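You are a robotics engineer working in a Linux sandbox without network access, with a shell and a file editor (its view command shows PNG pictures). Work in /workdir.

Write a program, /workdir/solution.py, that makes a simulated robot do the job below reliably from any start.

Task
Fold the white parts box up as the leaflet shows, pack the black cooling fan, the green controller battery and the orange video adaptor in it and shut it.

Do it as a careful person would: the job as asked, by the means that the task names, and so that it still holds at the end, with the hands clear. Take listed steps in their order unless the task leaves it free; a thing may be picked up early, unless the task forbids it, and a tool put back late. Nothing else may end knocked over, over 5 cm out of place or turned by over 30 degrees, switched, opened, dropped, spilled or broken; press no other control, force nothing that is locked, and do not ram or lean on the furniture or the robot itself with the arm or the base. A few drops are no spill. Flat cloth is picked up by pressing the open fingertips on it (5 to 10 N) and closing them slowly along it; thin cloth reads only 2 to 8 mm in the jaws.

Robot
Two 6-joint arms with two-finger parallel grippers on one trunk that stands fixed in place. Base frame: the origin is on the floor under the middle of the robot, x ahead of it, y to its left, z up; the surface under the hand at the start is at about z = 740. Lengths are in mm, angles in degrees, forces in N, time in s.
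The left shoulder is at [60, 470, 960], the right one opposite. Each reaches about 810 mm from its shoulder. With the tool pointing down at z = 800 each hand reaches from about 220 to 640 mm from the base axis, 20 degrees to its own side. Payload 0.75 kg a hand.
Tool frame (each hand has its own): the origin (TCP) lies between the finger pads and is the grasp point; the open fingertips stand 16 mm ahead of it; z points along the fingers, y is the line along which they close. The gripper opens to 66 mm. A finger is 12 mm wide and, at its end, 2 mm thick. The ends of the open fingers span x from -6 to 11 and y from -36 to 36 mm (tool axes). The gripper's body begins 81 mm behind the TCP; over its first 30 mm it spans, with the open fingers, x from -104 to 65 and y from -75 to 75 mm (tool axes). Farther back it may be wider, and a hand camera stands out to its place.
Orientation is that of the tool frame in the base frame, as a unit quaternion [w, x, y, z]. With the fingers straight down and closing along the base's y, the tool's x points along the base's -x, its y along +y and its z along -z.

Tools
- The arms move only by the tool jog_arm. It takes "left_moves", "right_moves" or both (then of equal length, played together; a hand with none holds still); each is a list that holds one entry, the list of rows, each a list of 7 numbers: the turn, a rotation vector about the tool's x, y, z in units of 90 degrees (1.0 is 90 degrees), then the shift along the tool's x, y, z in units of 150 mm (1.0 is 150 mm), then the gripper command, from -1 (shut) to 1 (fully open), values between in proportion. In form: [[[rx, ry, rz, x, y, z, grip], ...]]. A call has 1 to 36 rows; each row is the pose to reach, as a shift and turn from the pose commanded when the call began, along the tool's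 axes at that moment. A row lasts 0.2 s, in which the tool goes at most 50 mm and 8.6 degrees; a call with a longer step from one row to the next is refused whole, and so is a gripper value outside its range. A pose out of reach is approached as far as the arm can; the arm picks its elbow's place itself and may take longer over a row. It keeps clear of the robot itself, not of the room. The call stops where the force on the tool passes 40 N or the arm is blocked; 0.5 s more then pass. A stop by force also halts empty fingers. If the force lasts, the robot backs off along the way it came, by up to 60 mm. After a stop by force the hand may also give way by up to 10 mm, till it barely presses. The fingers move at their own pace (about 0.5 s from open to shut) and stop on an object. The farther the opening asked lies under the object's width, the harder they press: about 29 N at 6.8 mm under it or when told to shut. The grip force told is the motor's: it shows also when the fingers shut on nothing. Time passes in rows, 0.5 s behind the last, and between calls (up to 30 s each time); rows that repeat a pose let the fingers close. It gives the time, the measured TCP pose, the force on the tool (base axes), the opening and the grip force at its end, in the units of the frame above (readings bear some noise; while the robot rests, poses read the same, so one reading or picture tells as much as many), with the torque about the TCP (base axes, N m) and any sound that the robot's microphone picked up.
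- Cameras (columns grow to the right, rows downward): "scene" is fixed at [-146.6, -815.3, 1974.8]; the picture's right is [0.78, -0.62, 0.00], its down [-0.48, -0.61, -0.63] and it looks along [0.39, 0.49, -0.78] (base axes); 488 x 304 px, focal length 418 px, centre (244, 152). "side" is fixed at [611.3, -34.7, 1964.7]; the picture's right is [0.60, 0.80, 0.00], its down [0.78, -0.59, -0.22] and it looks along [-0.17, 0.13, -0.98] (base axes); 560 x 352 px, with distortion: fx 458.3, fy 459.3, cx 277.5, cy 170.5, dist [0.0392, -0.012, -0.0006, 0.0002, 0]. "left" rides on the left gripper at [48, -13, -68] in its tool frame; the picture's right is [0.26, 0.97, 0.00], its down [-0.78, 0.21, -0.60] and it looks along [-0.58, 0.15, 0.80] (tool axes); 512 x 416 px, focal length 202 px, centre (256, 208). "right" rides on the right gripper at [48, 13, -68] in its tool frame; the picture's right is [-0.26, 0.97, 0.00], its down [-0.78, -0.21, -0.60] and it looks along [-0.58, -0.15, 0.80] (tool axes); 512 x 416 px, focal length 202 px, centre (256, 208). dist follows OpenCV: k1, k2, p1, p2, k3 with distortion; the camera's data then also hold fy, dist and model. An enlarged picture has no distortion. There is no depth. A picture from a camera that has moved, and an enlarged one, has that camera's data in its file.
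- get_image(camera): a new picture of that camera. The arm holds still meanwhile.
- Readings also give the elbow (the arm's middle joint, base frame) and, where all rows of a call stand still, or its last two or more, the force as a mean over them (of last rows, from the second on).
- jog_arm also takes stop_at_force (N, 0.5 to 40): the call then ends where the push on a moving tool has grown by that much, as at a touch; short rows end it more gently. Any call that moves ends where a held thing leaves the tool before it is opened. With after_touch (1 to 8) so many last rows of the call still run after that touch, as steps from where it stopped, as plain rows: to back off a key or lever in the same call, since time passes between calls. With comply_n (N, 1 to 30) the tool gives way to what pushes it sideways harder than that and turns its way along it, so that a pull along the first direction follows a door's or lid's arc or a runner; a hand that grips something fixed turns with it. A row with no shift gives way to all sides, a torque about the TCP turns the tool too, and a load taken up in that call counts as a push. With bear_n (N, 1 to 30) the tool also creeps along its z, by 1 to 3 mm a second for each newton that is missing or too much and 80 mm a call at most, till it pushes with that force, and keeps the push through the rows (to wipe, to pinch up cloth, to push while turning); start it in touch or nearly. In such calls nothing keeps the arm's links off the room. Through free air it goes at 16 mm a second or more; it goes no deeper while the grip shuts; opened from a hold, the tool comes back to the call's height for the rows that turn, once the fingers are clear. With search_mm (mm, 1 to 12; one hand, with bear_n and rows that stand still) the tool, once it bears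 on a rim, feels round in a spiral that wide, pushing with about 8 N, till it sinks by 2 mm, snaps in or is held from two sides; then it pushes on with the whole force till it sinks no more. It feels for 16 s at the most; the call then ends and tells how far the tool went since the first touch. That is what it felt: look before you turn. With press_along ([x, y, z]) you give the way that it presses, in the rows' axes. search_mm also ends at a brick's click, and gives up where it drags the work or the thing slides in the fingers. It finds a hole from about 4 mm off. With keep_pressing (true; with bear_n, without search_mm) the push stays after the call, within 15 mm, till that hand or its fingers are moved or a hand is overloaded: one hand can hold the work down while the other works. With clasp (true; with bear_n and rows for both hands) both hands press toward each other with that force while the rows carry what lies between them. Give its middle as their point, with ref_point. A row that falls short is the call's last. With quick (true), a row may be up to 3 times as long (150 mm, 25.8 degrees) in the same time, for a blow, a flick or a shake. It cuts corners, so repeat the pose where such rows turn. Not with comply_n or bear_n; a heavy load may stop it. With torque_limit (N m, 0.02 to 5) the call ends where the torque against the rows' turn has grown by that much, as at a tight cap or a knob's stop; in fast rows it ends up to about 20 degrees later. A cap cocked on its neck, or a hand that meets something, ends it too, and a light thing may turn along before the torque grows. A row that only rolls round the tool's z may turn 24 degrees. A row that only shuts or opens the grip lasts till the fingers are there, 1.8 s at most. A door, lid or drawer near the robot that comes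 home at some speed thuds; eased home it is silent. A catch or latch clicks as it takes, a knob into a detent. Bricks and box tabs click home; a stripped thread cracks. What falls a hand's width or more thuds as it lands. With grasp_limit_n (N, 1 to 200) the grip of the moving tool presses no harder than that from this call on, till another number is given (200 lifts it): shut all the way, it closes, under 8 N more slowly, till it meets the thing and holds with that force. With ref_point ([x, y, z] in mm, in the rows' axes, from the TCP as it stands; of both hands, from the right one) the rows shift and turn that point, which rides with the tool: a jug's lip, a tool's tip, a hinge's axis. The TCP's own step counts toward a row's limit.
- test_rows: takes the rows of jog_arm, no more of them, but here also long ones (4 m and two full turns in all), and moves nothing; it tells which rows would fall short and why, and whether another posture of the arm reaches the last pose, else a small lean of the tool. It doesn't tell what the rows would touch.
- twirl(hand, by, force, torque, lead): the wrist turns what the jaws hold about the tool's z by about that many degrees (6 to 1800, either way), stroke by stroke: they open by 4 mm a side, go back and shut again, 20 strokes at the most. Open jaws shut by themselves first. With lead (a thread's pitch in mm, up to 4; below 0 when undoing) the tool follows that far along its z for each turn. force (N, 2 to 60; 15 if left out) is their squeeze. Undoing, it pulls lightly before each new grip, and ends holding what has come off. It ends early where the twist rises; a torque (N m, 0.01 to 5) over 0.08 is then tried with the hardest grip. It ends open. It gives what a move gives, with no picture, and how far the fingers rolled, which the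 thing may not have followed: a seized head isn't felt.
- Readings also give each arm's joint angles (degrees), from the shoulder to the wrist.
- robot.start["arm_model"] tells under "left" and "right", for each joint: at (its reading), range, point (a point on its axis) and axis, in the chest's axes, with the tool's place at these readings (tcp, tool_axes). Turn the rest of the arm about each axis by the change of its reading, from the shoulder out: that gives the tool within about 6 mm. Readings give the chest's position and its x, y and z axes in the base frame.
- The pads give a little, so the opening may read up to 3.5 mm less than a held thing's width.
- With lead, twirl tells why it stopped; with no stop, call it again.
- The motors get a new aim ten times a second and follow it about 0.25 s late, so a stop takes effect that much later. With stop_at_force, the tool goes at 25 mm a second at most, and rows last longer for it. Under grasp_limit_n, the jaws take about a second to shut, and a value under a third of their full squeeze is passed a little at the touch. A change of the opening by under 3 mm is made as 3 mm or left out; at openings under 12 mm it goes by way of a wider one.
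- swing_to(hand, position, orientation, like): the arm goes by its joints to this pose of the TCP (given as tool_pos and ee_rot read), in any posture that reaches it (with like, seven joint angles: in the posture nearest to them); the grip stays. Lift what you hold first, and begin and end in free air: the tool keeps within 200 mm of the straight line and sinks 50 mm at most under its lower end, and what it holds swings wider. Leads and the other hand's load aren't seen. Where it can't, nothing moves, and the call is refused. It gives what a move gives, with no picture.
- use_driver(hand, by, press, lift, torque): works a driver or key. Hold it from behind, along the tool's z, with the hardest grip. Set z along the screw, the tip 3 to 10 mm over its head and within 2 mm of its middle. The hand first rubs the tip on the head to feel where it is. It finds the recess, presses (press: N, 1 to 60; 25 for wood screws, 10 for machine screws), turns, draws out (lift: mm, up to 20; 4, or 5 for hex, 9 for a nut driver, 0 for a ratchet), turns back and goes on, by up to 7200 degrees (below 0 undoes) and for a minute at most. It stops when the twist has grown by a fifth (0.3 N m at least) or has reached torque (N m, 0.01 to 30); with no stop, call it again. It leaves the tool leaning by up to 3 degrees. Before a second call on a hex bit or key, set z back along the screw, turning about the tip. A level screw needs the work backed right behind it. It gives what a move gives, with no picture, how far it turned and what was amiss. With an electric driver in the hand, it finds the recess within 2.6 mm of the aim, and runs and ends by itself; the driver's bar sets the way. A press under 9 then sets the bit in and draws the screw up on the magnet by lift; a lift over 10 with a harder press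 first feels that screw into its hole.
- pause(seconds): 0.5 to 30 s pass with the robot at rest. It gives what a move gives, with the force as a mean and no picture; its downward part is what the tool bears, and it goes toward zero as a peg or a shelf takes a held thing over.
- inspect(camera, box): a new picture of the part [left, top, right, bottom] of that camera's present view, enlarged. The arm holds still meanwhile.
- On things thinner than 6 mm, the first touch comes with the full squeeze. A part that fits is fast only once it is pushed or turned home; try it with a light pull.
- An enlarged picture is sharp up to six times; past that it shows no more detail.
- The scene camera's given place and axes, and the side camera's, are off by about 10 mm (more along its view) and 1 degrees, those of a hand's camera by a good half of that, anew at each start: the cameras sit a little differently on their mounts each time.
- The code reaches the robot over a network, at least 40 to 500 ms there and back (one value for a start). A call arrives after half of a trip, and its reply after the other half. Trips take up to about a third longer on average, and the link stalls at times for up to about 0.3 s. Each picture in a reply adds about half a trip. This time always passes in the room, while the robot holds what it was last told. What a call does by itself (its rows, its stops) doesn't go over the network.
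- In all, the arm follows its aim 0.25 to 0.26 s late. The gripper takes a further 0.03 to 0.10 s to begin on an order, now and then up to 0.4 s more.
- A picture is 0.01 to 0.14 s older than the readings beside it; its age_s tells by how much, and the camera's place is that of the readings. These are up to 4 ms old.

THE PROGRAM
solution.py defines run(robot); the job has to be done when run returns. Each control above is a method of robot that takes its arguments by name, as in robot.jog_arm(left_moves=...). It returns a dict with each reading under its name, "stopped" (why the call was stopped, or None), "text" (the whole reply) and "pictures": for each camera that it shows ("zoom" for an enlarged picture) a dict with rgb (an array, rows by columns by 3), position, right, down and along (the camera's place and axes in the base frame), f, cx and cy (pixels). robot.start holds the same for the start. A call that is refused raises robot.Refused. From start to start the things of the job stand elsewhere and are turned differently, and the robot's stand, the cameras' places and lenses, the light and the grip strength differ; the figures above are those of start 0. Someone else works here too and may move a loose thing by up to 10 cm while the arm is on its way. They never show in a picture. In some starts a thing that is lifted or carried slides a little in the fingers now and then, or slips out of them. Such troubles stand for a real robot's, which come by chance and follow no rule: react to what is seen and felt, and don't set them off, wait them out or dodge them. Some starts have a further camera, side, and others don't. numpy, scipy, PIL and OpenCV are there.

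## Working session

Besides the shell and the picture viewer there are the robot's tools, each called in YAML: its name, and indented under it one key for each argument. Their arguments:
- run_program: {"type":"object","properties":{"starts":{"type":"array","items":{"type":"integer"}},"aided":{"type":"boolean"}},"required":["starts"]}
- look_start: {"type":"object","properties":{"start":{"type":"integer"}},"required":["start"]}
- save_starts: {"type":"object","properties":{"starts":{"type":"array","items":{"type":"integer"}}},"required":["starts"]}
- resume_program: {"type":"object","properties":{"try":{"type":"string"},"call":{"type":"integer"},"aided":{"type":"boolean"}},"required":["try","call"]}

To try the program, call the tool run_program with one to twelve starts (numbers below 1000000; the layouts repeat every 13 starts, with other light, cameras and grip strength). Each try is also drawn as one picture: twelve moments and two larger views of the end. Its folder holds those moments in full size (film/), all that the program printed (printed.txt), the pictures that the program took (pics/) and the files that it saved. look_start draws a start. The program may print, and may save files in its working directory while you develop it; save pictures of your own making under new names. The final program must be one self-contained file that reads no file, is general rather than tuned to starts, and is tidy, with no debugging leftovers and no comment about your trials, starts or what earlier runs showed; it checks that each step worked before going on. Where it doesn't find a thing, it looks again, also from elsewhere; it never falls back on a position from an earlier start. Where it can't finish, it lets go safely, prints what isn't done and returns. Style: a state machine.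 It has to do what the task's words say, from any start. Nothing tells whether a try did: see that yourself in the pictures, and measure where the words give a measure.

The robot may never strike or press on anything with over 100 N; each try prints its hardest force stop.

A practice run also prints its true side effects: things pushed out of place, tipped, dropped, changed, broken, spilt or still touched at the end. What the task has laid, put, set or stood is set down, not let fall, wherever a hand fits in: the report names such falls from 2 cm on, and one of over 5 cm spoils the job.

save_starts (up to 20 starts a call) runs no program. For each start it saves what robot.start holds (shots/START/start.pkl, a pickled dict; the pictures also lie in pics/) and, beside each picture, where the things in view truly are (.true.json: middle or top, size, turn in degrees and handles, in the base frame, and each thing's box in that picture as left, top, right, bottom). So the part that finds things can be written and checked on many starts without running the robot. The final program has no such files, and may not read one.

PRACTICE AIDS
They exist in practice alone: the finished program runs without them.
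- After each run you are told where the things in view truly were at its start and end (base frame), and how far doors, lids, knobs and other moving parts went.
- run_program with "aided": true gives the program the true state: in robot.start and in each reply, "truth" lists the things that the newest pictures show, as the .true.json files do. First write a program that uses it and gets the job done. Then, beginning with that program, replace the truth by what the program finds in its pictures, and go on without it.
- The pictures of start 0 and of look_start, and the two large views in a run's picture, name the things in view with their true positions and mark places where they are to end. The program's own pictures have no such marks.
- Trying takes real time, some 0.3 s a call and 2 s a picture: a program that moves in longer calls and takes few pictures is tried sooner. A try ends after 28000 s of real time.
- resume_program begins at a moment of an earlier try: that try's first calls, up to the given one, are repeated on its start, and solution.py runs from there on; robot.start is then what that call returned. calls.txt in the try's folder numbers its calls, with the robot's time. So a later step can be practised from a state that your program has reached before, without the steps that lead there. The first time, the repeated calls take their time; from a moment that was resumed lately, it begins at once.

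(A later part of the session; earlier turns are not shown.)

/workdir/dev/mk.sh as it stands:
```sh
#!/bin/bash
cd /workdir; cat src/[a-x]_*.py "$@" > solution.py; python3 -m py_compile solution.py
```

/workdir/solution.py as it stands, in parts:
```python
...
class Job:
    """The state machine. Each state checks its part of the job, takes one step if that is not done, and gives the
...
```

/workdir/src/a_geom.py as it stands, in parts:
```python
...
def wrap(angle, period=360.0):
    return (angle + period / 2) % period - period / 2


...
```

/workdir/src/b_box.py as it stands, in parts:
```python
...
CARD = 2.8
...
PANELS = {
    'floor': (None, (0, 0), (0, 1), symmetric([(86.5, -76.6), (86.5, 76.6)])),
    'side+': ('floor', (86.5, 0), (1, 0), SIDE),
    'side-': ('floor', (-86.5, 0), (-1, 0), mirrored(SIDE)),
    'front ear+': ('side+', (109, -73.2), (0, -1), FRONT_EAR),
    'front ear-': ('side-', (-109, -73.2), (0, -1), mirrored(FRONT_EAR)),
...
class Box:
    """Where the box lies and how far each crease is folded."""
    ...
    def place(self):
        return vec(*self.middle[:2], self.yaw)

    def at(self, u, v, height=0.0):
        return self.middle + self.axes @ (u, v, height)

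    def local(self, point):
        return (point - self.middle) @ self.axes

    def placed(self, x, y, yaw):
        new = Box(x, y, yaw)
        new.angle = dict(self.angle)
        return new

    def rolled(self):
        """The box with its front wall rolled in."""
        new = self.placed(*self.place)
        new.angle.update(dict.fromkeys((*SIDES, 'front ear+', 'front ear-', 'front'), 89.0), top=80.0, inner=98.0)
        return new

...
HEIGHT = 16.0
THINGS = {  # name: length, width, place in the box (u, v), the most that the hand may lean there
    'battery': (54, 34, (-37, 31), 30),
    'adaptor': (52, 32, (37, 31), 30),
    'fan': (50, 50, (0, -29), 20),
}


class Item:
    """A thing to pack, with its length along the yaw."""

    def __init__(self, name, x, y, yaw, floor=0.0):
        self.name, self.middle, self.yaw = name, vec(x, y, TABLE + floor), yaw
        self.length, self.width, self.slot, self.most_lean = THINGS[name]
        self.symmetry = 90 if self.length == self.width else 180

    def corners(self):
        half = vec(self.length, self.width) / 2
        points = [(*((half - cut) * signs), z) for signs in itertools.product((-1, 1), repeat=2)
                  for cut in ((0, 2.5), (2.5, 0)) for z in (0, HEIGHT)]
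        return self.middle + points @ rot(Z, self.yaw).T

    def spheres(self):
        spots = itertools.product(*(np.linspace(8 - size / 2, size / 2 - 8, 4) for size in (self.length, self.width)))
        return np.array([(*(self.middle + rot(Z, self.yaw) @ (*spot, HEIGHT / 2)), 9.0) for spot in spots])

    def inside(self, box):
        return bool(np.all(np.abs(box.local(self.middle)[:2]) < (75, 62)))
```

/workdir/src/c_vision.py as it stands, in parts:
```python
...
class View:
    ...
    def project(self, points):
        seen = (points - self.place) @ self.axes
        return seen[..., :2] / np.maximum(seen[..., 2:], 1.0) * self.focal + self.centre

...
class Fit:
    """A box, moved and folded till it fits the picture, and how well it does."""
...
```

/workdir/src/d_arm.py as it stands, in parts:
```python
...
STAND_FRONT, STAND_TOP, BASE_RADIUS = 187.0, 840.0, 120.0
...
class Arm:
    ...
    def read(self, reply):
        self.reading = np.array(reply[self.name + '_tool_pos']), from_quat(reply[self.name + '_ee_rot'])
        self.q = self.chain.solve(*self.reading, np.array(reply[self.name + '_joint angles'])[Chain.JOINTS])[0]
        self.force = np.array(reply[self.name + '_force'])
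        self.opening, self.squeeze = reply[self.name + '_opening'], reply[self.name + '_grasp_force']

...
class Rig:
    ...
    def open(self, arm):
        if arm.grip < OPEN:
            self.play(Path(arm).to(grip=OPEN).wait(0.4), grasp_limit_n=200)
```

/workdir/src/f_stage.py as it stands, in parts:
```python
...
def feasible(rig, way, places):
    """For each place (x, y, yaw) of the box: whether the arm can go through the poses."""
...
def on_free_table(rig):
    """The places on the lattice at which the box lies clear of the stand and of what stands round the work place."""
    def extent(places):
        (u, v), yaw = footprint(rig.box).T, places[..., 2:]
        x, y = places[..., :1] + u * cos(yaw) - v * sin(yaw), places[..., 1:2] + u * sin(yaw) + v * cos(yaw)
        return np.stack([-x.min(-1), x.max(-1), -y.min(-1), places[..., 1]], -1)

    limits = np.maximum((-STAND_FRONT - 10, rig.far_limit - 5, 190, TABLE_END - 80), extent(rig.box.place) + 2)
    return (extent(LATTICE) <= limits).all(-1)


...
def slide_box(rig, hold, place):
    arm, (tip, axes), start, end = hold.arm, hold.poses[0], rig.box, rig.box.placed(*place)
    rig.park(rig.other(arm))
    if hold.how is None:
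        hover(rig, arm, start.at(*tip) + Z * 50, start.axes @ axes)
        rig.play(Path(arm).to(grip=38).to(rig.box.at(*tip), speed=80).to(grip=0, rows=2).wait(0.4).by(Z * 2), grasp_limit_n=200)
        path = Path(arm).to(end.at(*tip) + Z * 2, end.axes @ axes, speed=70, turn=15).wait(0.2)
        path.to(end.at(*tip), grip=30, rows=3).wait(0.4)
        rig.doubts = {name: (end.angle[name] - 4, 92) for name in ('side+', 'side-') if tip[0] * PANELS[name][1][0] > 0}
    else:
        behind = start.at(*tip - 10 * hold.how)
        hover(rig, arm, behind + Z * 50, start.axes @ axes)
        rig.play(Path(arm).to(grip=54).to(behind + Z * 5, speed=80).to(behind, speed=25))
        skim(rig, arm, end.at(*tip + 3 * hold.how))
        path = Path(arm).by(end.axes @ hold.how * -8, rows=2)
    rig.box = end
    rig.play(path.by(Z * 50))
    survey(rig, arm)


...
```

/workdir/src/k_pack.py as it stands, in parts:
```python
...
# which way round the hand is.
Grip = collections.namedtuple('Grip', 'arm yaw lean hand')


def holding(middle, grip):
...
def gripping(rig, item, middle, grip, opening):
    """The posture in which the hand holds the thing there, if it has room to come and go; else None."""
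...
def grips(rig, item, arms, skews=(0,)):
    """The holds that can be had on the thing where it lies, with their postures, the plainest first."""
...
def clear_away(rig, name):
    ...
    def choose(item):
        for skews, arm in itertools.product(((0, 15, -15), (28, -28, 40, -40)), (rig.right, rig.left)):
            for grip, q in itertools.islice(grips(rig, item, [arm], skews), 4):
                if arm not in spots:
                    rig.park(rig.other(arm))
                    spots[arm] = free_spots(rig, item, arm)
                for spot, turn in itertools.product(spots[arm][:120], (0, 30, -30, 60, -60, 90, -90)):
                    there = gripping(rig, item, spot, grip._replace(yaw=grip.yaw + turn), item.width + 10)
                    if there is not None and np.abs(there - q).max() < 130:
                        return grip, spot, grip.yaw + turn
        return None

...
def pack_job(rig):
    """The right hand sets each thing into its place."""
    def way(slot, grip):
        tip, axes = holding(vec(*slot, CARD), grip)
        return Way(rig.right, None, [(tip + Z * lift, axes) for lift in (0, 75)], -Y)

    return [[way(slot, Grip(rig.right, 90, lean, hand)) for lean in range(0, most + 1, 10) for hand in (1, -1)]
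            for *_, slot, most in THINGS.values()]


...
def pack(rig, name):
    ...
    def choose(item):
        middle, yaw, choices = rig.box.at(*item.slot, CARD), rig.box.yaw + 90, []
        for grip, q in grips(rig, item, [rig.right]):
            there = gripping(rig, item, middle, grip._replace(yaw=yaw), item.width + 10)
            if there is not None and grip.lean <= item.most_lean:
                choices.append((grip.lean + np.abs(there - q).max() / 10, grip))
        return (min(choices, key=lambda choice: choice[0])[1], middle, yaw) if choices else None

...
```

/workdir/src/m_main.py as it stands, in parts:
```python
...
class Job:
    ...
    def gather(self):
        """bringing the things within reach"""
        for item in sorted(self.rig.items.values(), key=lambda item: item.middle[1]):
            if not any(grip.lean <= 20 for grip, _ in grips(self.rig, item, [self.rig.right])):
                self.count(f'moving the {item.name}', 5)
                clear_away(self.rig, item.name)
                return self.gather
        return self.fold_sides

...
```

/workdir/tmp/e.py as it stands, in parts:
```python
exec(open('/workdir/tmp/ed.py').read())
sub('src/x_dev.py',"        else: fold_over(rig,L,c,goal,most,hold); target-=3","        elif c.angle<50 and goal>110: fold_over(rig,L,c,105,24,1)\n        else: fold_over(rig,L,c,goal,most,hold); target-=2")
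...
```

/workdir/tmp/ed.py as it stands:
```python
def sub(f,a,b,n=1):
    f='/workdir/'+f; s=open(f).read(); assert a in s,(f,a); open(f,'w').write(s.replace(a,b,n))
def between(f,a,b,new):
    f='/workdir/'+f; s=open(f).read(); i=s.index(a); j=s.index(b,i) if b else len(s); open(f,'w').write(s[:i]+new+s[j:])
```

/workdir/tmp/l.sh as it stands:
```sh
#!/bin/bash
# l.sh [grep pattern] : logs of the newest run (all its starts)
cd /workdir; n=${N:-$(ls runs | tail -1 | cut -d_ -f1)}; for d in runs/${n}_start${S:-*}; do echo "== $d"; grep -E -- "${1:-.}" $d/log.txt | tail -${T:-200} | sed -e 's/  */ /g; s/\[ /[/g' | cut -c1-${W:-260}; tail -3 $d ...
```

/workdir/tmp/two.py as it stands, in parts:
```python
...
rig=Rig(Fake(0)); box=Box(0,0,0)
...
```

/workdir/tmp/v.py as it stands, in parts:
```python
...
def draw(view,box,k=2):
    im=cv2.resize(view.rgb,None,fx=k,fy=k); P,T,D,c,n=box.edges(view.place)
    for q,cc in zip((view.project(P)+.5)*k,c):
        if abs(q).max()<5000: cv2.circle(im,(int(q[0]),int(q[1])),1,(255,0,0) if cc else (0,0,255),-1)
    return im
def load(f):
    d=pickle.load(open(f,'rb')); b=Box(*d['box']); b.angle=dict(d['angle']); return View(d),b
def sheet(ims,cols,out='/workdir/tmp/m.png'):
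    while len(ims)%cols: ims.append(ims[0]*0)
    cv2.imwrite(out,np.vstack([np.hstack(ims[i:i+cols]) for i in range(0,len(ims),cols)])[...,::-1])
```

View /workdir/tmp/m.png

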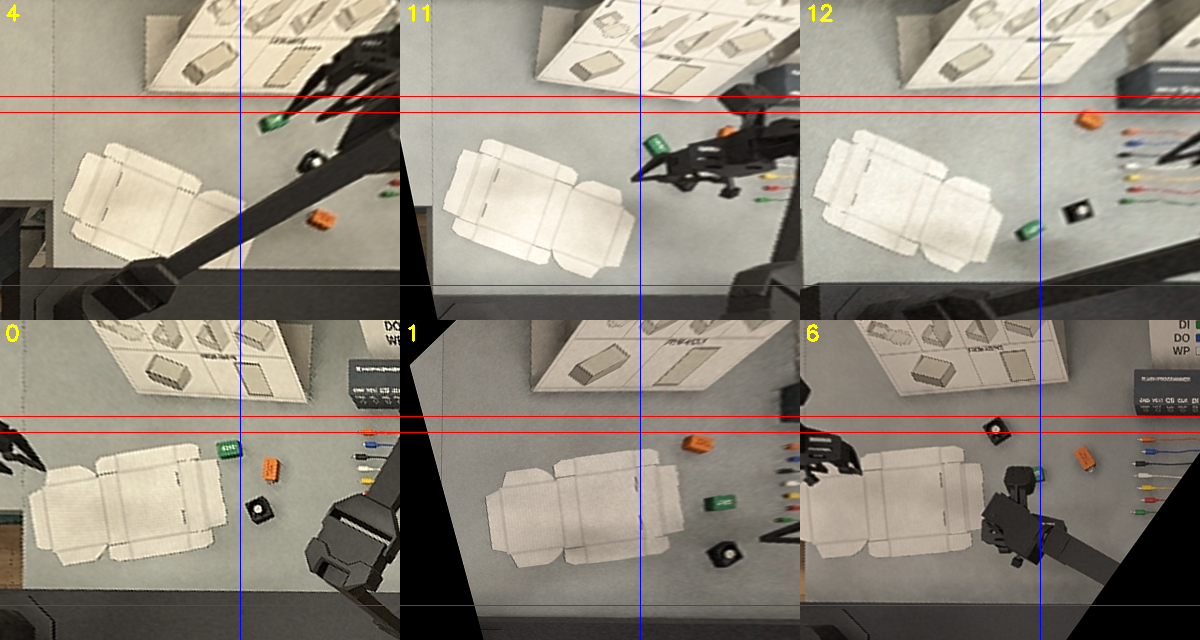

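```bash
cd /workdir && cat > tmp/a.py <<'E'
exec(open('/workdir/tmp/two.py').read().split("G=np.array")[0])
b=Box(405,0,0).rolled(); b.angle.update({'back':42,'back ear+':85,'back ear-':85,'wing+':88,'wing-':88,'flap':55}); rig.box=b
it=Item('adaptor',330,-250,90); rig.items={'adaptor':it}
print('slot',[(l,h) for l in range(0,41,10) for h in (1,-1) if gripping(rig,it,b.at(37,31,CARD),Grip(rig.right,90,l,h),42) is not None])
print('job',[(l,h) for (l,h),w in zip(itertools.product(range(0,31,10),(1,-1)),pack_job(rig)[1]) if feasible(rig,w,b.place[None])[0]])
for xy in ((330,-250),(420,-250),(300,-210),(375,-300)):
  for yaw in range(0,180,30):
    it=Item('adaptor',*xy,yaw); print(xy,yaw,[(int(g.yaw%360),g.lean,g.hand) for g,q in grips(rig,it,[rig.right]) if g.lean in (20,30)])
E
OMP_NUM_THREADS=1 python3 tmp/a.py
```

```text
slot []
job [(30, 1), (30, -1)]
(330, -250) 0 [(0, 20, 1), (180, 20, 1), (180, 20, -1), (0, 30, 1), (180, 30, 1), (180, 30, -1)]
(330, -250) 30 [(210, 20, -1), (210, 30, -1)]
(330, -250) 60 [(240, 20, 1), (240, 20, -1), (60, 30, 1), (60, 30, -1), (240, 30, 1), (240, 30, -1)]
(330, -250) 90 [(90, 20, 1), (90, 20, -1), (270, 20, 1), (270, 20, -1), (90, 30, 1), (90, 30, -1), (270, 30, 1), (270, 30, -1)]
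(330, -250) 120 [(120, 20, 1), (120, 20, -1), (300, 20, 1), (300, 20, -1), (120, 30, 1), (120, 30, -1), (300, 30, 1), (300, 30, -1)]
(330, -250) 150 [(150, 20, 1), (150, 20, -1), (330, 20, 1), (330, 20, -1), (150, 30, 1), (150, 30, -1), (330, 30, 1)]
(420, -250) 0 [(0, 20, 1), (0, 20, -1), (180, 20, 1), (180, 20, -1), (0, 30, 1), (0, 30, -1), (180, 30, 1), (180, 30, -1)]
(420, -250) 30 [(30, 20, 1), (210, 20, -1), (210, 30, -1)]
(420, -250) 60 [(60, 20, 1), (60, 20, -1), (240, 20, 1), (240, 20, -1), (60, 30, 1), (60, 30, -1), (240, 30, 1), (240, 30, -1)]
(420, -250) 90 [(90, 20, 1), (90, 20, -1), (270, 20, 1), (270, 20, -1), (90, 30, 1), (90, 30, -1), (270, 30, 1), (270, 30, -1)]
(420, -250) 120 [(120, 20, 1), (120, 20, -1), (300, 20, 1), (300, 20, -1), (120, 30, 1), (120, 30, -1), (300, 30, 1), (300, 30, -1)]
(420, -250) 150 [(150, 20, 1), (150, 20, -1), (330, 20, 1), (330, 20, -1), (150, 30, 1), (150, 30, -1), (330, 30, 1), (330, 30, -1)]
(300, -210) 0 [(0, 20, 1), (180, 20, 1), (180, 20, -1), (180, 30, 1), (180, 30, -1)]
(300, -210) 30 [(210, 20, 1), (210, 20, -1), (210, 30, 1), (210, 30, -1)]
(300, -210) 60 [(240, 20, -1)]
(300, -210) 90 [(90, 20, 1), (90, 20, -1), (270, 20, 1), (270, 20, -1), (90, 30, 1), (90, 30, -1), (270, 30, 1), (270, 30, -1)]
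(300, -210) 120 [(120, 20, 1), (120, 20, -1), (300, 20, 1), (300, 20, -1), (120, 30, 1), (120, 30, -1), (300, 30, 1)]
(300, -210) 150 [(150, 20, 1), (150, 20, -1), (330, 20, 1), (150, 30, 1), (150, 30, -1)]
(375, -300) 0 [(0, 20, 1), (0, 20, -1), (180, 20, 1), (180, 20, -1), (0, 30, 1), (0, 30, -1), (180, 30, 1), (180, 30, -1)]
(375, -300) 30 [(210, 20, -1), (210, 30, -1)]
(375, -300) 60 [(60, 20, 1), (60, 20, -1), (240, 20, 1), (240, 20, -1), (60, 30, 1), (60, 30, -1), (240, 30, 1), (240, 30, -1)]
(375, -300) 90 [(90, 20, 1), (90, 20, -1), (270, 20, 1), (270, 20, -1), (90, 30, 1), (90, 30, -1), (270, 30, 1), (270, 30, -1)]
(375, -300) 120 [(120, 20, 1), (120, 20, -1), (300, 20, 1), (300, 20, -1), (120, 30, 1), (120, 30, -1), (300, 30, 1), (300, 30, -1)]
(375, -300) 150 [(150, 20, 1), (150, 20, -1), (330, 20, 1), (330, 20, -1), (150, 30, 1), (150, 30, -1), (330, 30, 1), (330, 30, -1)]
```

```bash
cd /workdir && python3 - <<'E'
exec(open('tmp/ed.py').read())
f='src/b_box.py'
between(f,"THINGS = {","class Item",'''THINGS = {  # name: length, width, place in the box (u, v)
    'battery': (54, 34, (-37, 29)),
    'adaptor': (52, 32, (37, 29)),
    'fan': (50, 50, (0, -31)),
}


''')
sub(f,"self.length, self.width, self.slot, self.most_lean = THINGS[name]","self.length, self.width, self.slot = THINGS[name]")
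f='src/k_pack.py'
sub(f,"for lean in range(0, most + 1, 10) for hand in (1, -1)]\n            for *_, slot, most in THINGS.values()]","for lean in range(0, MOST_LEAN + 1, 10) for hand in (1, -1)]\n            for *_, slot in THINGS.values()]")
sub(f,"grip.lean <= item.most_lean","grip.lean <= MOST_LEAN")
sub(f,"'arm yaw lean hand')\n","'arm yaw lean hand')\nMOST_LEAN = 20      # with more, the hand in the box would touch the front wall\n")
sub(f,"                for spot, turn in itertools.product(spots[arm][:120], (0, 30, -30, 60, -60, 90, -90)):","                turns = wrap(90 - item.yaw, item.symmetry), 0, 30, -30, 60, -60, 90, -90\n                for spot, turn in itertools.product(spots[arm][:120], turns):")
sub('src/m_main.py',"grip.lean <= 20","grip.lean <= MOST_LEAN")
sub('src/f_stage.py',"(-STAND_FRONT - 10, rig.far_limit - 5, 190,","(-STAND_FRONT - 10, max(rig.far_limit - 5, 650), 190,")
E
OMP_NUM_THREADS=1 timeout 570 python3 tmp/dry.py | sed -e 's/ skew 0//g; s/  */ /g; s/carry //g' | cut -c1-700
```

```text
0: 34s battery L lean 40 lift 26 to [ 330. -110.]; [Lpinch [420. 240. -20.]]; fan R lean 0 lift 26 to [ 330. -250.]; [Lpinch [360. 45. -10.]]; roll -8; [Lpinch [360. 45. 5.]]; raise (-1, 1) -1; [Lpinch [330. 30. 0.]]; battery R lean 0 lift 26 to [ 420. -250.]; battery R lean 0 lift 26 to [ 420. -250.]; battery R lean 0 lift 26 to [ 420. -250.]; battery R lean 0 lift 26 to [ 420. -250.]; battery R lean 0 lift 26 to [ 420. -250.]; battery R lean 0 lift 26 to [ 420. -250.]; battery R lean 0 lift 26 to [ 420. -250.]; battery R lean 0 lift 26 to [ 420. -250.]; HOPELESS packing the battery did not work in 8 tries
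1: 33s adaptor R lean 30 lift 26 to [ 330. -280.]; [Rpush [432. 180. 8.]]; [Lpinch [405. 210. 10.]]; [Lpinch [405. 210. -25.]]; [Lpinch [405. 0. -15.]]; roll 0; [Lpinch [405. 0. 0.]]; raise (-1, 1) -1; [Rpinch [390. -45. 0.]]; battery R lean 0 lift 26 to [ 420. -250.]; battery R lean 0 lift 26 to [ 420. -250.]; battery R lean 0 lift 26 to [ 420. -250.]; battery R lean 0 lift 26 to [ 420. -250.]; battery R lean 0 lift 26 to [ 420. -250.]; battery R lean 0 lift 26 to [ 420. -250.]; battery R lean 0 lift 26 to [ 420. -250.]; battery R lean 0 lift 26 to [ 420. -250.]; HOPELESS packing the battery did not work in 8 tries
2: 58s [Rpush [544. 300. 177.]]; [Lpush [495. 302. 177.]]; [Lpinch [450. 300. 195.]]; [Lpinch [405. 330. 195.]]; [Lpinch [405. 285. 205.]]; fan R lean 0 lift 26 to [ 330. -250.]; [Lpinch [345. 45. 280.]]; [Lpinch [345. 45. 350.]]; roll 0; [Lpinch [390. 45. 355.]]; raise (-1, 1) -1; [Lpinch [345. 45. 330.]]; battery R lean 0 lift 26 to [ 420. -250.]; [Lpinch [345. -15. 355.]]; battery R lean 0 lift 26 to [ 420. -250.]; battery R lean 0 lift 26 to [ 420. -250.]; battery R lean 0 lift 26 to [ 420. -250.]; battery R lean 0 lift 26 to [ 420. -250.]; battery R lean 0 lift 26 to [ 420. -250.]; battery R lean 0 lift 26 to [ 420. -250.]; battery R lean 0 lift 26 to [ 420. -250.]; HOPELESS packing the
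3: 30s adaptor L lean 30 lift 26 to [ 345. -140.]; [Lpinch [405. 180. -25.]]; [Lpinch [390. 195. -30.]]; fan R lean 0 lift 26 to [ 330. -250.]; [Lpinch [405. 15. -15.]]; roll -8; [Lpinch [405. 15. 0.]]; raise (-1, 1) -1; [Rpinch [345. 0. 5.]]; battery R lean 0 lift 26 to [ 420. -250.]; battery R lean 0 lift 26 to [ 420. -250.]; battery R lean 0 lift 26 to [ 420. -250.]; battery R lean 0 lift 26 to [ 420. -250.]; battery R lean 0 lift 26 to [ 420. -250.]; battery R lean 0 lift 26 to [ 420. -250.]; battery R lean 0 lift 26 to [ 420. -250.]; battery R lean 0 lift 26 to [ 420. -250.]; HOPELESS packing the battery did not work in 8 tries
4: 27s battery R lean 30 skew 40 lift 26 to [ 315. -295.]; [Lpinch [375. 240. 180.]]; [Lpinch [330. 0. 270.]]; [Rpinch [360. -15. 345.]]; roll 0; [Lpinch [360. -15. 360.]]; raise (-1, 1) -1; battery R lean 0 lift 26 to [ 315. -295.]; battery R lean 0 lift 26 to [ 315. -295.]; battery R lean 0 lift 26 to [ 315. -295.]; battery R lean 0 lift 26 to [ 330. -310.]; battery R lean 0 lift 26 to [ 315. -295.]; battery R lean 0 lift 26 to [ 315. -295.]; battery R lean 0 lift 26 to [ 315. -295.]; battery R lean 0 lift 26 to [ 315. -295.]; HOPELESS packing the battery did not work in 8 tries
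5: 32s [Lpinch [420. 195. -10.]]; [Lpinch [390. 195. -30.]]; [Lpinch [405. 0. -15.]]; roll 0; [Lpinch [405. 0. 0.]]; raise (-1, 1) -1; [Lpinch [375. -15. -5.]]; battery R lean 0 lift 26 to [ 330. -250.]; battery R lean 0 lift 26 to [ 330. -250.]; battery R lean 0 lift 26 to [ 330. -250.]; battery R lean 0 lift 26 to [ 330. -250.]; battery R lean 0 lift 26 to [ 330. -250.]; battery R lean 0 lift 26 to [ 330. -250.]; battery R lean 0 lift 26 to [ 330. -250.]; battery R lean 0 lift 26 to [ 330. -250.]; HOPELESS packing the battery did not work in 8 tries
6: 28s battery R lean 40 skew 15 lift 26 to [ 330. -250.]; fan L lean 30 lift 26 to [ 330. -110.]; [Lpinch [360. 45. -10.]]; roll -8; [Lpinch [360. 45. 5.]]; raise (-1, 1) -1; [Lpinch [345. 30. -25.]]; battery R lean 0 lift 26 to [ 330. -250.]; battery R lean 0 lift 26 to [ 330. -250.]; battery R lean 0 lift 26 to [ 330. -250.]; battery R lean 0 lift 26 to [ 330. -250.]; battery R lean 0 lift 26 to [ 330. -250.]; battery R lean 0 lift 26 to [ 330. -250.]; battery R lean 0 lift 26 to [ 330. -250.]; battery R lean 0 lift 26 to [ 330. -250.]; HOPELESS packing the battery did not work in 8 tries
7: 35s [Lpush [407. 185. -20.]]; [Lpinch [375. 180. -5.]]; [Lpinch [375. 225. -15.]]; battery R lean 0 lift 26 to [ 330. -250.]; [Lpinch [405. 0. -15.]]; roll 0; [Lpinch [405. 0. 0.]]; raise (-1, 1) -1; [Rpinch [405. -60. 0.]]; battery R lean 0 lift 26 to [ 330. -250.]; battery R lean 0 lift 26 to [ 330. -250.]; battery R lean 0 lift 26 to [ 330. -250.]; battery R lean 0 lift 26 to [ 330. -250.]; battery R lean 0 lift 26 to [ 330. -250.]; battery R lean 0 lift 26 to [ 330. -250.]; battery R lean 0 lift 26 to [ 330. -250.]; battery R lean 0 lift 26 to [ 330. -250.]; HOPELESS packing the battery did not work in 8 tries
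8: 27s [Lpinch [405. 180. -25.]]; [Lpinch [390. 195. -30.]]; [Lpinch [360. 45. -10.]]; roll -8; [Lpinch [360. 45. 5.]]; raise (-1, 1) -1; [Rpinch [360. -30. 5.]]; battery R lean 0 lift 26 to [ 330. -250.]; battery R lean 0 lift 26 to [ 330. -250.]; battery R lean 0 lift 26 to [ 330. -250.]; battery R lean 0 lift 26 to [ 330. -250.]; battery R lean 0 lift 26 to [ 330. -250.]; battery R lean 0 lift 26 to [ 330. -250.]; battery R lean 0 lift 26 to [ 330. -250.]; battery R lean 0 lift 26 to [ 330. -250.]; HOPELESS packing the battery did not work in 8 tries
9: 35s fan R lean 40 skew 15 lift 58 to [ 330. -250.]; [Lpush [407. 204. 166.]]; [Lpinch [405. 255. 165.]]; [Lpinch [405. 0. 340.]]; roll 0; [Lpinch [405. 0. 360.]]; raise (-1, 1) -1; [Rpinch [405. -60. 360.]]; battery R lean 10 lift 26 to [ 420. -250.]; battery R lean 0 lift 26 to [ 420. -250.]; battery R lean 0 lift 26 to [ 420. -250.]; battery R lean 0 lift 26 to [ 420. -250.]; battery R lean 0 lift 26 to [ 420. -250.]; battery R lean 0 lift 26 to [ 420. -250.]; battery R lean 0 lift 26 to [ 420. -250.]; battery R lean 0 lift 26 to [ 420. -250.]; HOPELESS packing the battery did not work in 8 tries
10: 39s adaptor R lean 40 skew 28 lift 26 to [ 330. -250.]; [Lpush [421. 190. 15.]]; [Lpinch [405. 195. -30.]]; battery R lean 0 lift 26 to [ 420. -250.]; [Lpinch [405. 0. -15.]]; roll 0; [Lpinch [405. 0. 0.]]; raise (-1, 1) -1; [Rpinch [390. -45. 0.]]; battery R lean 0 lift 26 to [ 420. -250.]; battery R lean 0 lift 26 to [ 420. -250.]; battery R lean 0 lift 26 to [ 420. -250.]; battery R lean 0 lift 26 to [ 420. -250.]; battery R lean 0 lift 26 to [ 420. -250.]; battery R lean 0 lift 26 to [ 420. -250.]; battery R lean 0 lift 26 to [ 420. -250.]; battery R lean 0 lift 26 to [ 420. -250.]; HOPELESS packing the battery did not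 work in 8 tries
11: 26s [Lpinch [405. 285. 190.]]; [Lpinch [315. 195. 275.]]; [Lpinch [375. 30. 350.]]; roll -8; raise (-1, 1) -1; [Lpinch [345. -15. 355.]]; battery R lean 20 lift 26 to [ 330. -250.]; battery R lean 0 lift 26 to [ 330. -250.]; battery R lean 0 lift 26 to [ 330. -250.]; battery R lean 0 lift 26 to [ 330. -250.]; battery R lean 0 lift 26 to [ 330. -250.]; battery R lean 0 lift 26 to [ 330. -250.]; battery R lean 0 lift 26 to [ 330. -250.]; battery R lean 0 lift 26 to [ 330. -250.]; HOPELESS packing the battery did not work in 8 tries
12: 39s [Lpinch [435. 330. 195.]]; [Lpinch [420. 315. 190.]]; [Lpinch [420. 270. 200.]]; battery R lean 0 lift 26 to [ 330. -250.]; [Lpinch [330. 60. 245.]]; [Lpinch [345. 30. 345.]]; [Lpinch [405. 15. 345.]]; roll -8; [Lpinch [405. 15. 360.]]; raise (-1, 1) -1; [Lpinch [360. -30. 360.]]; battery R lean 0 lift 26 to [ 330. -250.]; battery R lean 0 lift 26 to [ 330. -250.]; battery R lean 0 lift 26 to [ 330. -250.]; battery R lean 0 lift 26 to [ 330. -250.]; battery R lean 0 lift 26 to [ 330. -250.]; battery R lean 0 lift 26 to [ 330. -250.]; battery R lean 0 lift 26 to [ 330. -250.]; battery R lean 0 lift 26 to [ 330. -250.]; HOPELESS packing the battery did not work in 8 tries
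```

```bash
cd /workdir && python3 - <<'E'
exec(open('tmp/ed.py').read())
f='src/b_box.py'
sub(f,"(-37, 29)","(-30, 31)"); sub(f,"(37, 29)","(31, 31)"); sub(f,"(0, -31)","(-8, -28)")
E
OMP_NUM_THREADS=1 timeout 570 python3 tmp/dry.py | sed -e 's/ skew 0//g; s/  */ /g; s/carry //g; s/^\([0-9]*: [0-9]*s\).*roll/\1 roll/' | cut -c1-420
```

```text
0: 28s roll -8; [Lpinch [360. 45. 5.]]; raise (-1, 1) -1; [Lpinch [330. 30. 0.]]; battery R lean 10 lift 58 to [300. 61.]; adaptor R lean 20 lift 110 to [361. 61.]; fan R lean 0 lift 58 to [322. 2.]; shut; DONE
1: 25s roll 0; [Lpinch [405. 0. 0.]]; raise (-1, 1) -1; [Rpinch [375. -30. 0.]]; battery R lean 0 lift 58 to [345. 1.]; adaptor R lean 10 lift 58 to [406. 1.]; fan R lean 0 lift 58 to [367. -58.]; shut; DONE
2: 61s roll 0; [Lpinch [390. 45. 355.]]; raise (-1, 1) -1; [Lpinch [345. 30. 355.]]; battery R lean 10 lift 58 to [318. 63.]; [Lpinch [345. -15. 355.]]; [Lpinch [420. -45. 340.]]; adaptor R lean 10 lift 58 to [460. -26.]; battery L lean 10 lift 26 to [285. 10.]; battery R lean 10 lift 58 to [402. -6.]; fan R lean 0 lift 58 to [403. -69.]; [Rpinch [420. -45. 355.]]; shut; DONE
3: 27s roll -8; [Lpinch [405. 15. 0.]]; raise (-1, 1) -1; [Rpinch [345. 0. 5.]]; battery R lean 0 lift 58 to [312. 28.]; adaptor R lean 10 lift 58 to [373. 34.]; fan R lean 0 lift 58 to [339. -29.]; shut; DONE
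4: 20s roll 0; [Lpinch [360. -15. 360.]]; raise (-1, 1) -1; battery R lean 0 lift 58 to [330. 16.]; adaptor R lean 10 lift 58 to [391. 16.]; fan R lean 0 lift 58 to [352. -43.]; shut; DONE
5: 24s roll 0; [Lpinch [405. 0. 0.]]; raise (-1, 1) -1; [Lpinch [375. -15. 0.]]; battery R lean 0 lift 58 to [345. 16.]; adaptor R lean 20 lift 110 to [406. 16.]; fan R lean 0 lift 58 to [367. -43.]; shut; DONE
6: 31s roll -8; [Lpinch [360. 45. 5.]]; raise (-1, 1) -1; [Lpinch [330. 30. 5.]]; battery R lean 10 lift 58 to [297. 58.]; adaptor R lean 20 lift 58 to [358. 64.]; fan R lean 0 lift 58 to [324. 1.]; shut; DONE
7: 31s roll 0; [Lpinch [405. 0. 0.]]; raise (-1, 1) -1; [Rpinch [390. -45. 0.]]; battery R lean 0 lift 58 to [360. -14.]; adaptor R lean 10 lift 58 to [421. -14.]; fan R lean 0 lift 58 to [382. -73.]; shut; DONE
8: 24s roll -8; [Lpinch [360. 45. 5.]]; raise (-1, 1) -1; [Rpinch [360. -30. 5.]]; battery R lean 0 lift 58 to [327. -2.]; adaptor R lean 20 lift 58 to [388. 4.]; fan R lean 0 lift 58 to [354. -59.]; shut; DONE
9: 36s roll 0; [Lpinch [405. 0. 360.]]; raise (-1, 1) -1; [Rpinch [375. -30. 360.]]; battery R lean 0 lift 58 to [345. 1.]; adaptor R lean 10 lift 58 to [406. 1.]; fan R lean 0 lift 58 to [367. -58.]; shut; DONE
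10: 35s roll 0; [Lpinch [405. 0. 0.]]; raise (-1, 1) -1; [Rpinch [390. -45. 0.]]; battery R lean 0 lift 58 to [360. -14.]; adaptor R lean 10 lift 58 to [421. -14.]; fan R lean 0 lift 58 to [382. -73.]; shut; DONE
11: 21s roll -8; raise (-1, 1) -1; [Lpinch [345. -15. 355.]]; battery R lean 20 lift 58 to [318. 18.]; adaptor R lean 10 lift 58 to [379. 13.]; fan R lean 0 lift 58 to [335. -42.]; shut; DONE
12: 33s roll -8; [Lpinch [405. 15. 360.]]; raise (-1, 1) -1; [Rpinch [375. -30. 360.]]; battery R lean 0 lift 58 to [345. 1.]; adaptor R lean 20 lift 58 to [406. 1.]; fan R lean 0 lift 58 to [367. -58.]; shut; DONE
```

```bash
cd /workdir && python3 - <<'E'
exec(open('tmp/ed.py').read())
f='src/f_stage.py'
sub(f,'''    rig.box = end
''','''    for item in rig.items.values():
        if item.inside(start):
            item.middle, item.yaw = end.at(*start.local(item.middle)), item.yaw + end.yaw - start.yaw
    rig.box = end
''')
E
cat > dev/r2.py <<'E'
RESUME=['086_start9/job0392']
UNTIL='fold_lid_flaps'; MISHAPS=2
_count=Job.count
def _c(job,what,most): _count(job,what,min(most,2) if 'rolling' in what else most)
Job.count=_c
E
dev/mk.sh dev/r2.py
```

```text
(no output)
```

resume_program:
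  try: "086_start9"
  call: 392
  aided: true

```text
start 9: the program ran to its end; ended at 1324 s after 138 calls; force stops 0; side effects: none; picture: runs/093_start9/film.png
truly, at the start (base frame, mm): white parts box middle [515.0, 177.0, 741.0], turned 166.0 degrees; black cooling fan middle [688.0, -180.0, 748.0], turned -96.0 degrees; white parts box inside top [515.0, 175.0, 743.0], turned 166.0 degrees; green controller battery middle [473.0, -189.0, 748.0], turned 159.0 degrees; orange video adaptor middle [593.0, -197.0, 748.0], turned 52.0 degrees; white parts box right back ear middle [386.0, 107.0, 741.0], turned to 0.0 degrees (shut 90.0, open 0.0); white parts box right side middle [409.0, 203.0, 741.0], turned to 0.0 degrees (shut 90.0, open 0.0); white parts box right lid wing middle [372.0, 10.0, 741.0], turned to 0.0 degrees (shut 90.0, open 0.0); white parts box back wall middle [492.0, 81.0, 741.0], turned to -0.0 degrees (shut 90.0, open 0.0); white parts box lid middle [469.0, -11.0, 741.0], turned to 0.0 degrees (shut 90.0, open 0.0); white parts box right front ear middle [434.0, 302.0, 741.0], turned to -0.0 degrees (shut 90.0, open 0.0); white parts box lid flap middle [448.0, -98.0, 741.0], turned to 0.0 degrees (shut 90.0, open 0.0); white parts box front wall middle [539.0, 274.0, 741.0], turned to -0.0 degrees (shut 90.0, open 0.0); white parts box left back ear middle [598.0, 55.0, 741.0], turned to 0.0 degrees (shut 90.0, open 0.0); white parts box wall top middle [545.0, 299.0, 741.0], turned to -0.0 degrees (shut 90.0, open 0.0); white parts box left lid wing middle [565.0, -37.0, 741.0], turned to 0.0 degrees (shut 90.0, open 0.0)
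truly, at the end (base frame, mm): white parts box middle [393.0, -21.0, 742.0], turned -15.0 degrees; black cooling fan middle [335.0, -255.0, 748.0], turned -94.0 degrees; white parts box inside top [393.0, -19.0, 743.0], turned -15.0 degrees; green controller battery middle [473.0, -189.0, 748.0], turned 159.0 degrees; orange video adaptor middle [593.0, -197.0, 748.0], turned 52.0 degrees; green test plug middle [465.0, -388.0, 745.0], turned 90.0 degrees; red test plug middle [495.0, -412.0, 745.0], turned 90.0 degrees; yellow test plug middle [525.0, -404.0, 745.0], turned 90.0 degrees; white test plug middle [555.0, -396.0, 745.0], turned 90.0 degrees; black test plug middle [585.0, -388.0, 745.0], turned 90.0 degrees; white parts box lid flap middle [465.0, 253.0, 742.0], turned to 0.1 degrees (shut 90.0, open 0.0); blue test plug middle [615.0, -412.0, 745.0], turned 90.0 degrees; white parts box left lid wing middle [347.0, 194.0, 742.0], turned to 0.4 degrees (shut 90.0, open 0.0); orange test plug middle [645.0, -404.0, 745.0], turned 90.0 degrees
truly, parts that move: white parts box right back ear turns from 90 (shut) to 0 (open) degrees: 0 at the start, 0 to 81.1 on the way, 81 at the end; white parts box right side turns from 90 (shut) to 0 (open) degrees: 0 at the start, 0 to 88.7 on the way, 88.7 at the end; white parts box right lid wing turns from 90 (shut) to 0 (open) degrees: 0 at the start, 0 to 0.5 on the way, 0.5 at the end; white parts box back wall turns from 90 (shut) to 0 (open) degrees: -0 at the start, -0.4 to 0.9 on the way, -0 at the end; white parts box lid turns from 90 (shut) to 0 (open) degrees: 0 at the start, -0.4 to 0.3 on the way, 0 at the end; white parts box right front ear turns from 90 (shut) to 0 (open) degrees: -0 at the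 start, -0 to 112.6 on the way, 89.6 at the end; white parts box lid flap turns from 90 (shut) to 0 (open) degrees: 0 at the start, 0 to 0.1 on the way, 0.1 at the end; white parts box front wall turns from 90 (shut) to 0 (open) degrees: -0 at the start, -0 to 94.7 on the way, 89.5 at the end
Not done: stopped while folding the lid's wings and flap in: dev stop
```

```bash
cd /workdir; W=190 tmp/l.sh
```

```text
== runs/093_start9
952s STATE roll_in #394 cpu 1
956s see #396 n577 0.86 d[0.5 0.2] -0.5 front ear+=70+21 front=43+4 inner=81-5 WRONG
956s #396 --- slide left pinch [-95.4 0. 24.2] to [390. -15. 345.]: [363, 230, 741] 175 
963s see #398 hov n224 0.85 d[0.1 1. ] -0.5 
986s see #404 n512 0.81 d[0.4 -0.5] -0.4 side-=78-0 front ear+=68+23 front=38+7 inner=81-8 WRONG
986s #404 --- roll 0: [385, -18, 741] -15 side-=78 front ear+=68 front=38 inner=42
996s see #407 hov n277 0.63 d[0.6 -1.4] -0.3 REJECTED []
999s see #409 n321 0.63 d[0.6 -0.4] -0.5 front ear+=68+25 front=38+8 inner=81-9 REJECTED []
1006s see #411 n250 0.63 d[-0.5 -0.4] -0.1 front ear+=68+26 front=38+9 inner=81-9 REJECTED []
1014s see #413 n460 0.68 d[-0.8 -0.1] -0.4 front ear+=68+24 front=38+6 inner=81-7 REJECTED []
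1022s see #415 n570 0.78 d[-0.3 -0.4] -0.2 front ear+=68+23 front=38+7 inner=81-8 WRONG
1031s #417 squared: [386, -18, 741] -15 side+=80 front ear+=71 front=33 | r e[-0.8 0.4 -1.2] F[0 0 -6] w44.4 g0.0
1038s see #420 hov n207 0.83 d[0.9 -1.1] -0.6 
1043s #421 squared: [386, -19, 741] -15 front ear+=69 | l e[1.2 -0.2 0.3] F[0 -2 -7] w44.4 g0.0
1048s #424 held: [387, -19, 742] -15 | l e[1. -1.6 -0.3] F[4 -1 14] w0.0 g24.6
1051s see #426 hov n127 0.59 d[-0.7 -1.9] -0.4 REJECTED []
1058s see #429 n373 0.70 d[-1.3 -0.8] -0.3 side+=79-1 side-=78-1 front ear+=69+19 front=33+6 inner=80-6 REJECTED ['side+']
1074s see #431 n479 0.81 d[-0.4 0.4] -0.3 side+=79-2 side-=78-1 front=33+6 inner=80-7 
1091s #436 rolling: [387, -18, 741] -15 front ear+=113 front ear-=114 front=94 top=35 inner=52 | r e[-1. 4.4 10.3] F[-12 -12 22] w36.6 g1.8 || e[1.7 -0.5 -0.7] F[0 1 14]
1103s see #441 n283 0.53 d[0.2 0.5] -0.2 front ear+=79-10 front ear-=78-8 front=51-13 inner=90-18 REJECTED []
1109s see #443 n261 0.48 d[-0.1 0.1] -0.2 front ear+=79-10 front ear-=78-8 front=51-10 inner=90-17 REJECTED []
1120s see #445 n357 0.57 d[0.1 0.2] 0.1 front ear+=79-10 front ear-=78-7 front=51-13 inner=90-17 REJECTED []
1129s see #447 n336 0.47 d[0.2 0.3] -0.0 front ear+=79-10 front ear-=78-8 front=51-15 inner=90-21 REJECTED []
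1135s see #449 n394 0.77 d[0.4 0.1] -0.0 front ear+=79-10 front ear-=78-8 inner=90-5 WRONG
1135s STATE roll_in #449 cpu 70
1135s #449 --- roll 0: [387, -18, 742] -15 front ear+=79 front ear-=78 front=51 top=39
1142s see #451 hov n194 0.65 d[1. 0.1] -0.1 REJECTED []
1150s see #453 n401 0.73 d[-0.2 -0.5] -0.1 front ear+=79-11 front ear-=78-6 front=51+6 inner=90-6 WRONG
1156s see #455 n371 0.75 d[0.5 0.3] -0.0 front ear+=79-11 front=51+7 inner=90-8 WRONG
1166s #457 squared: [389, -17, 741] -15 | r e[0.1 -1. 0.1] F[0 -1 -6] w43.7 g0.0
1173s see #460 hov n145 0.71 d[0.4 -0.5] -0.7 
1178s #461 squared: [388, -17, 741] -15 front ear-=76 front=49 | l e[0.3 -0. 0.8] F[1 -1 -6] w43.7 g0.1
1183s #465 held: [390, -18, 742] -15 | l e[1.8 -0.2 -0.3] F[-4 4 17] w0.0 g26.1
1186s see #467 hov n128 0.64 d[-0. -1.3] -0.6 REJECTED []
1193s see #470 n294 0.73 d[-1.1 -1.1] -0.5 side+=79-2 side-=77-0 front ear+=78-9 front=48+5 inner=90-5 REJECTED ['side+']
1212s see #472 n235 0.86 d[1.3 -1.3] -0.6 side+=79-2 side-=77-1 front ear+=78-9 front=48+4 inner=90-4 REJECTED ['side-']
1223s see #474 n372 0.81 d[-0.5 -0.6] -0.3 side-=77-1 front ear+=78-9 WRONG
1240s #479 rolling: [390, -18, 741] -15 side+=84 front ear+=89 front ear-=89 front=87 top=44 inner=83 | r e[-1.4 0.2 -1.3] F[-6 -6 7] w34.0 g0.7 || e[2. 0.1 -0.2] F[-2 1 16]
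1242s #480 rolling: [390, -18, 742] -15 top=46 inner=89 | r e[-1.4 0.4 -0.8] F[-6 -8 6] w28.9 g2.5 || e[2. 0.1 -0.2] F[-2 2 16]
 !! #481 stopped in row 2 (right hand): the held thing left the tool; F[-3.9 2.8 3.3] [3.4 3.7 0.6]
1247s #485 rolling: [391, -16, 742] -15 side+=87 top=60 inner=86 | r e[-1. 1.8 -1.8] F[-2 -4 6] w24.8 g1.6 || e[2.8 1.3 -0.2] F[3 -1 10]
 !! #486 stopped in row 2 (right hand): the held thing left the tool; F[-3.8 2.5 2.1] [4.5 5.2 2.2]
1252s #490 rolling: [391, -16, 742] -15 top=63 inner=94 | r e[-1.3 1.9 -2.3] F[-6 -10 4] w20.0 g2.5 || e[2.9 1.3 -0.3] F[-3 2 15]
1252s #491 rolling: [391, -16, 742] -15 front=89 top=66 inner=99 | r e[-1.2 2. -2.1] F[-7 -12 5] w17.0 g2.9 || e[3. 1.3 -0.3] F[-4 2 14]
 !! #492 stopped in row 3 (right hand): the held thing left the tool; F[-3.5 2.1 3.9] [-4.4 -4. 0.8]
1258s #496 rolling: [392, -16, 742] -15 top=70 inner=104 | r e[-0.9 2.3 -1.8] F[7 5 0] w12.6 g3.1 || e[3.2 1.3 -0.2] F[6 -2 14]
1259s #497 rolling: [392, -16, 742] -15 inner=111 | r e[-1. 3. -0.7] F[5 5 -2] w9.2 g4.3 || e[3.1 1.3 -0.2] F[4 -2 13]
1261s #498 pinched: [391, -16, 742] -15 | r e[-1.2 3.2 0.1] F[6 8 -6] w9.2 g4.0 || e[3. 1.2 -0.2] F[4 -2 12]
1274s #508 held: [392, -20, 743] -15 t1 side-=88 | l e[-2.5 8.7 -12.8] F[1 -3 13] w0.0 g26.1
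1280s #514 held: [393, -20, 744] -14 t1 side+=89 top=78 inner=102 | l e[-0.4 -1.8 0.4] F[-2 6 16] w0.0 g26.1
 !! #515 heard: click, click F[3.6 -5. 19.2] [4.7 4.8 -4. ]
1282s #516 pressed 20: [393, -20, 744] -14 t1 top=81 inner=100 | l e[-0.3 -1.7 0. ] F[4 -5 19] w0.0 g26.0
1289s #520 held: [393, -21, 743] -15 t1 | l e[0.8 -0.7 -0.3] F[-1 1 13] w0.0 g25.8
1301s see #525 n305 0.71 d[1.3 0.4] 0.1 REJECTED []
1308s see #527 n434 0.69 d[-0.3 0.7] 0.0 front ear+=90-5 REJECTED []
1316s see #529 n333 0.72 d[-0.5 0.2] 0.1 front ear+=90-5 REJECTED []
1316s STATE roll_in #529 cpu 114
Not done: stopped while folding the lid's wings and flap in: dev stop
```

```bash
cd /workdir && cat tmp/t14.py; cat tmp/v.py; ls runs/093_start9 | tr '\n' ' '
```

```text
exec(open('/workdir/tmp/v.py').read())
pat=sys.argv[1] if len(sys.argv)>1 else '083_*'
bad=[];N=0;t0=time.time();S=[];seen=[]
for f in sorted(glob.glob(f'/workdir/runs/{pat}/v*.pkl')):
    d=pickle.load(open(f,'rb'))
    if 'guess' not in d or not d['search'][0]: continue
    v,t=load(f); g=Box(*d['guess'][0]); g.angle=dict(d['guess'][1]); doubts=d['doubts']
    if 'front' in doubts and doubts.get('inner')==(70,110): doubts['inner']=(66,86); g.fold('inner',76)
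    F=recognise_box(v,g,doubts); N+=1; b=F.box
    dd=t.local(b.middle)[:2]; dy=wrap(b.yaw-t.yaw); da={n:b.folded(n)-t.folded(n) for n in CREASES if n!='top'}
    off=np.linalg.norm(dd)>5 or abs(dy)>2.5 or max(map(abs,da.values()))>7
    ns=[n for n in doubts if not F.shows(n)]
    if not off: S.append(F.share); seen.append(not ns)
    if off or F.share<0.7 or ns:
        print(f[18:-4],'OFF' if off else 'ok',F.count,f'{F.share:.2f}',dd.round(),round(dy),{n:(round(t.folded(n)),round(x)) for n,x in da.items() if abs(x)>7},'unseen',ns)
print(N,time.time()-t0,np.percentile(S,[0,5,25,50]),np.mean(seen))
import sys,pickle,time,json,glob
for f in('a_geom','b_box','c_vision'): exec(open(f'/workdir/src/{f}.py').read())
np.set_printoptions(precision=2,suppress=True,linewidth=200)
TRUE={'floor':'','side+':' right side','side-':' left side','front ear+':' right front ear','front ear-':' left front ear','back ear+':' right back ear','back ear-':' left back ear','front':' front wall','top':' wall top','inner':' inner wall','back':' back wall','lid':' lid','wing+':' right lid wing','wing-':' left lid wing','flap':' lid flap'}
def draw(view,box,k=2):
    im=cv2.resize(view.rgb,None,fx=k,fy=k); P,T,D,c,n=box.edges(view.place)
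    for q,cc in zip((view.project(P)+.5)*k,c):
        if abs(q).max()<5000: cv2.circle(im,(int(q[0]),int(q[1])),1,(255,0,0) if cc else (0,0,255),-1)
    return im
def load(f):
    d=pickle.load(open(f,'rb')); b=Box(*d['box']); b.angle=dict(d['angle']); return View(d),b
def sheet(ims,cols,out='/workdir/tmp/m.png'):
    while len(ims)%cols: ims.append(ims[0]*0)
    cv2.imwrite(out,np.vstack([np.hstack(ims[i:i+cols]) for i in range(0,len(ims),cols)])[...,::-1])
calls.txt film film.png job0394.pkl job0449.pkl job0529.pkl log.txt open.pkl pics printed.txt solution.py v0396.pkl v0404.pkl v0409.pkl v0411.pkl v0413.pkl v0415.pkl v0429.pkl v0431.pkl v0441.pkl v0443.pkl v0445.pkl v0447.pkl v0449.pkl v0453.pkl v0455.pkl v0470.pkl v0472.pkl v0474.pkl v0525.pkl v0527.pkl v0529.pkl 
```

```bash
cd /workdir && cat > tmp/a.py <<'E'
exec(open('/workdir/tmp/v.py').read())
ims=[]
for n in (409,441,525,527):
    v,t=load(f'/workdir/runs/093_start9/v{n:04d}.pkl'); F=Fit(v,t.placed(*t.place),{})
    print(n,F.count,round(F.share,2),{k:round(a) for k,a in t.angle.items() if a>5},{p:f'{F.fitting[F.owners==p].sum()}/{(F.owners==p).sum()}' for p in PANELS if (F.owners==p).sum()>8})
    c=v.project(t.at(0,-30,20)).astype(int)*3; im=np.pad(draw(v,F.box,3),((300,300),(330,330),(0,0)))[c[1]+60:c[1]+540,c[0]:c[0]+660]; ims.append(im)
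sheet(ims,2)
E
python3 tmp/a.py
```

```text
409 350 0.7 {'side+': 74, 'side-': 78, 'front ear+': 68, 'front ear-': 71, 'back ear+': 81, 'back ear-': 72, 'front': 38, 'top': 39, 'inner': 42} {'floor': '39/43', 'side+': '80/82', 'side-': '46/65', 'front ear+': '23/43', 'front ear-': '18/41', 'back ear+': '47/59', 'front': '17/51', 'top': '10/10', 'inner': '57/80', 'wing+': '9/20'}
441 338 0.83 {'side+': 80, 'side-': 77, 'front ear+': 79, 'front ear-': 78, 'back ear+': 81, 'back ear-': 71, 'front': 51, 'top': 39, 'inner': 51} {'side+': '42/48', 'side-': '101/105', 'back ear+': '36/56', 'back ear-': '39/56', 'inner': '92/101', 'wing+': '27/37'}
525 306 0.71 {'side+': 89, 'side-': 89, 'front ear+': 90, 'front ear-': 90, 'back ear+': 81, 'back ear-': 71, 'front': 90, 'top': 79, 'inner': 100} {'floor': '8/23', 'side+': '71/82', 'side-': '43/69', 'back ear+': '42/60', 'back ear-': '9/9', 'top': '36/37', 'inner': '61/88', 'wing+': '28/38'}
527 430 0.72 {'side+': 89, 'side-': 89, 'front ear+': 90, 'front ear-': 90, 'back ear+': 81, 'back ear-': 71, 'front': 90, 'top': 79, 'inner': 100} {'side+': '76/87', 'side-': '70/110', 'back ear+': '33/56', 'back ear-': '27/50', 'front': '54/69', 'top': '43/43', 'inner': '0/41', 'wing+': '31/36', 'wing-': '37/39', 'flap': '50/50'}
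```

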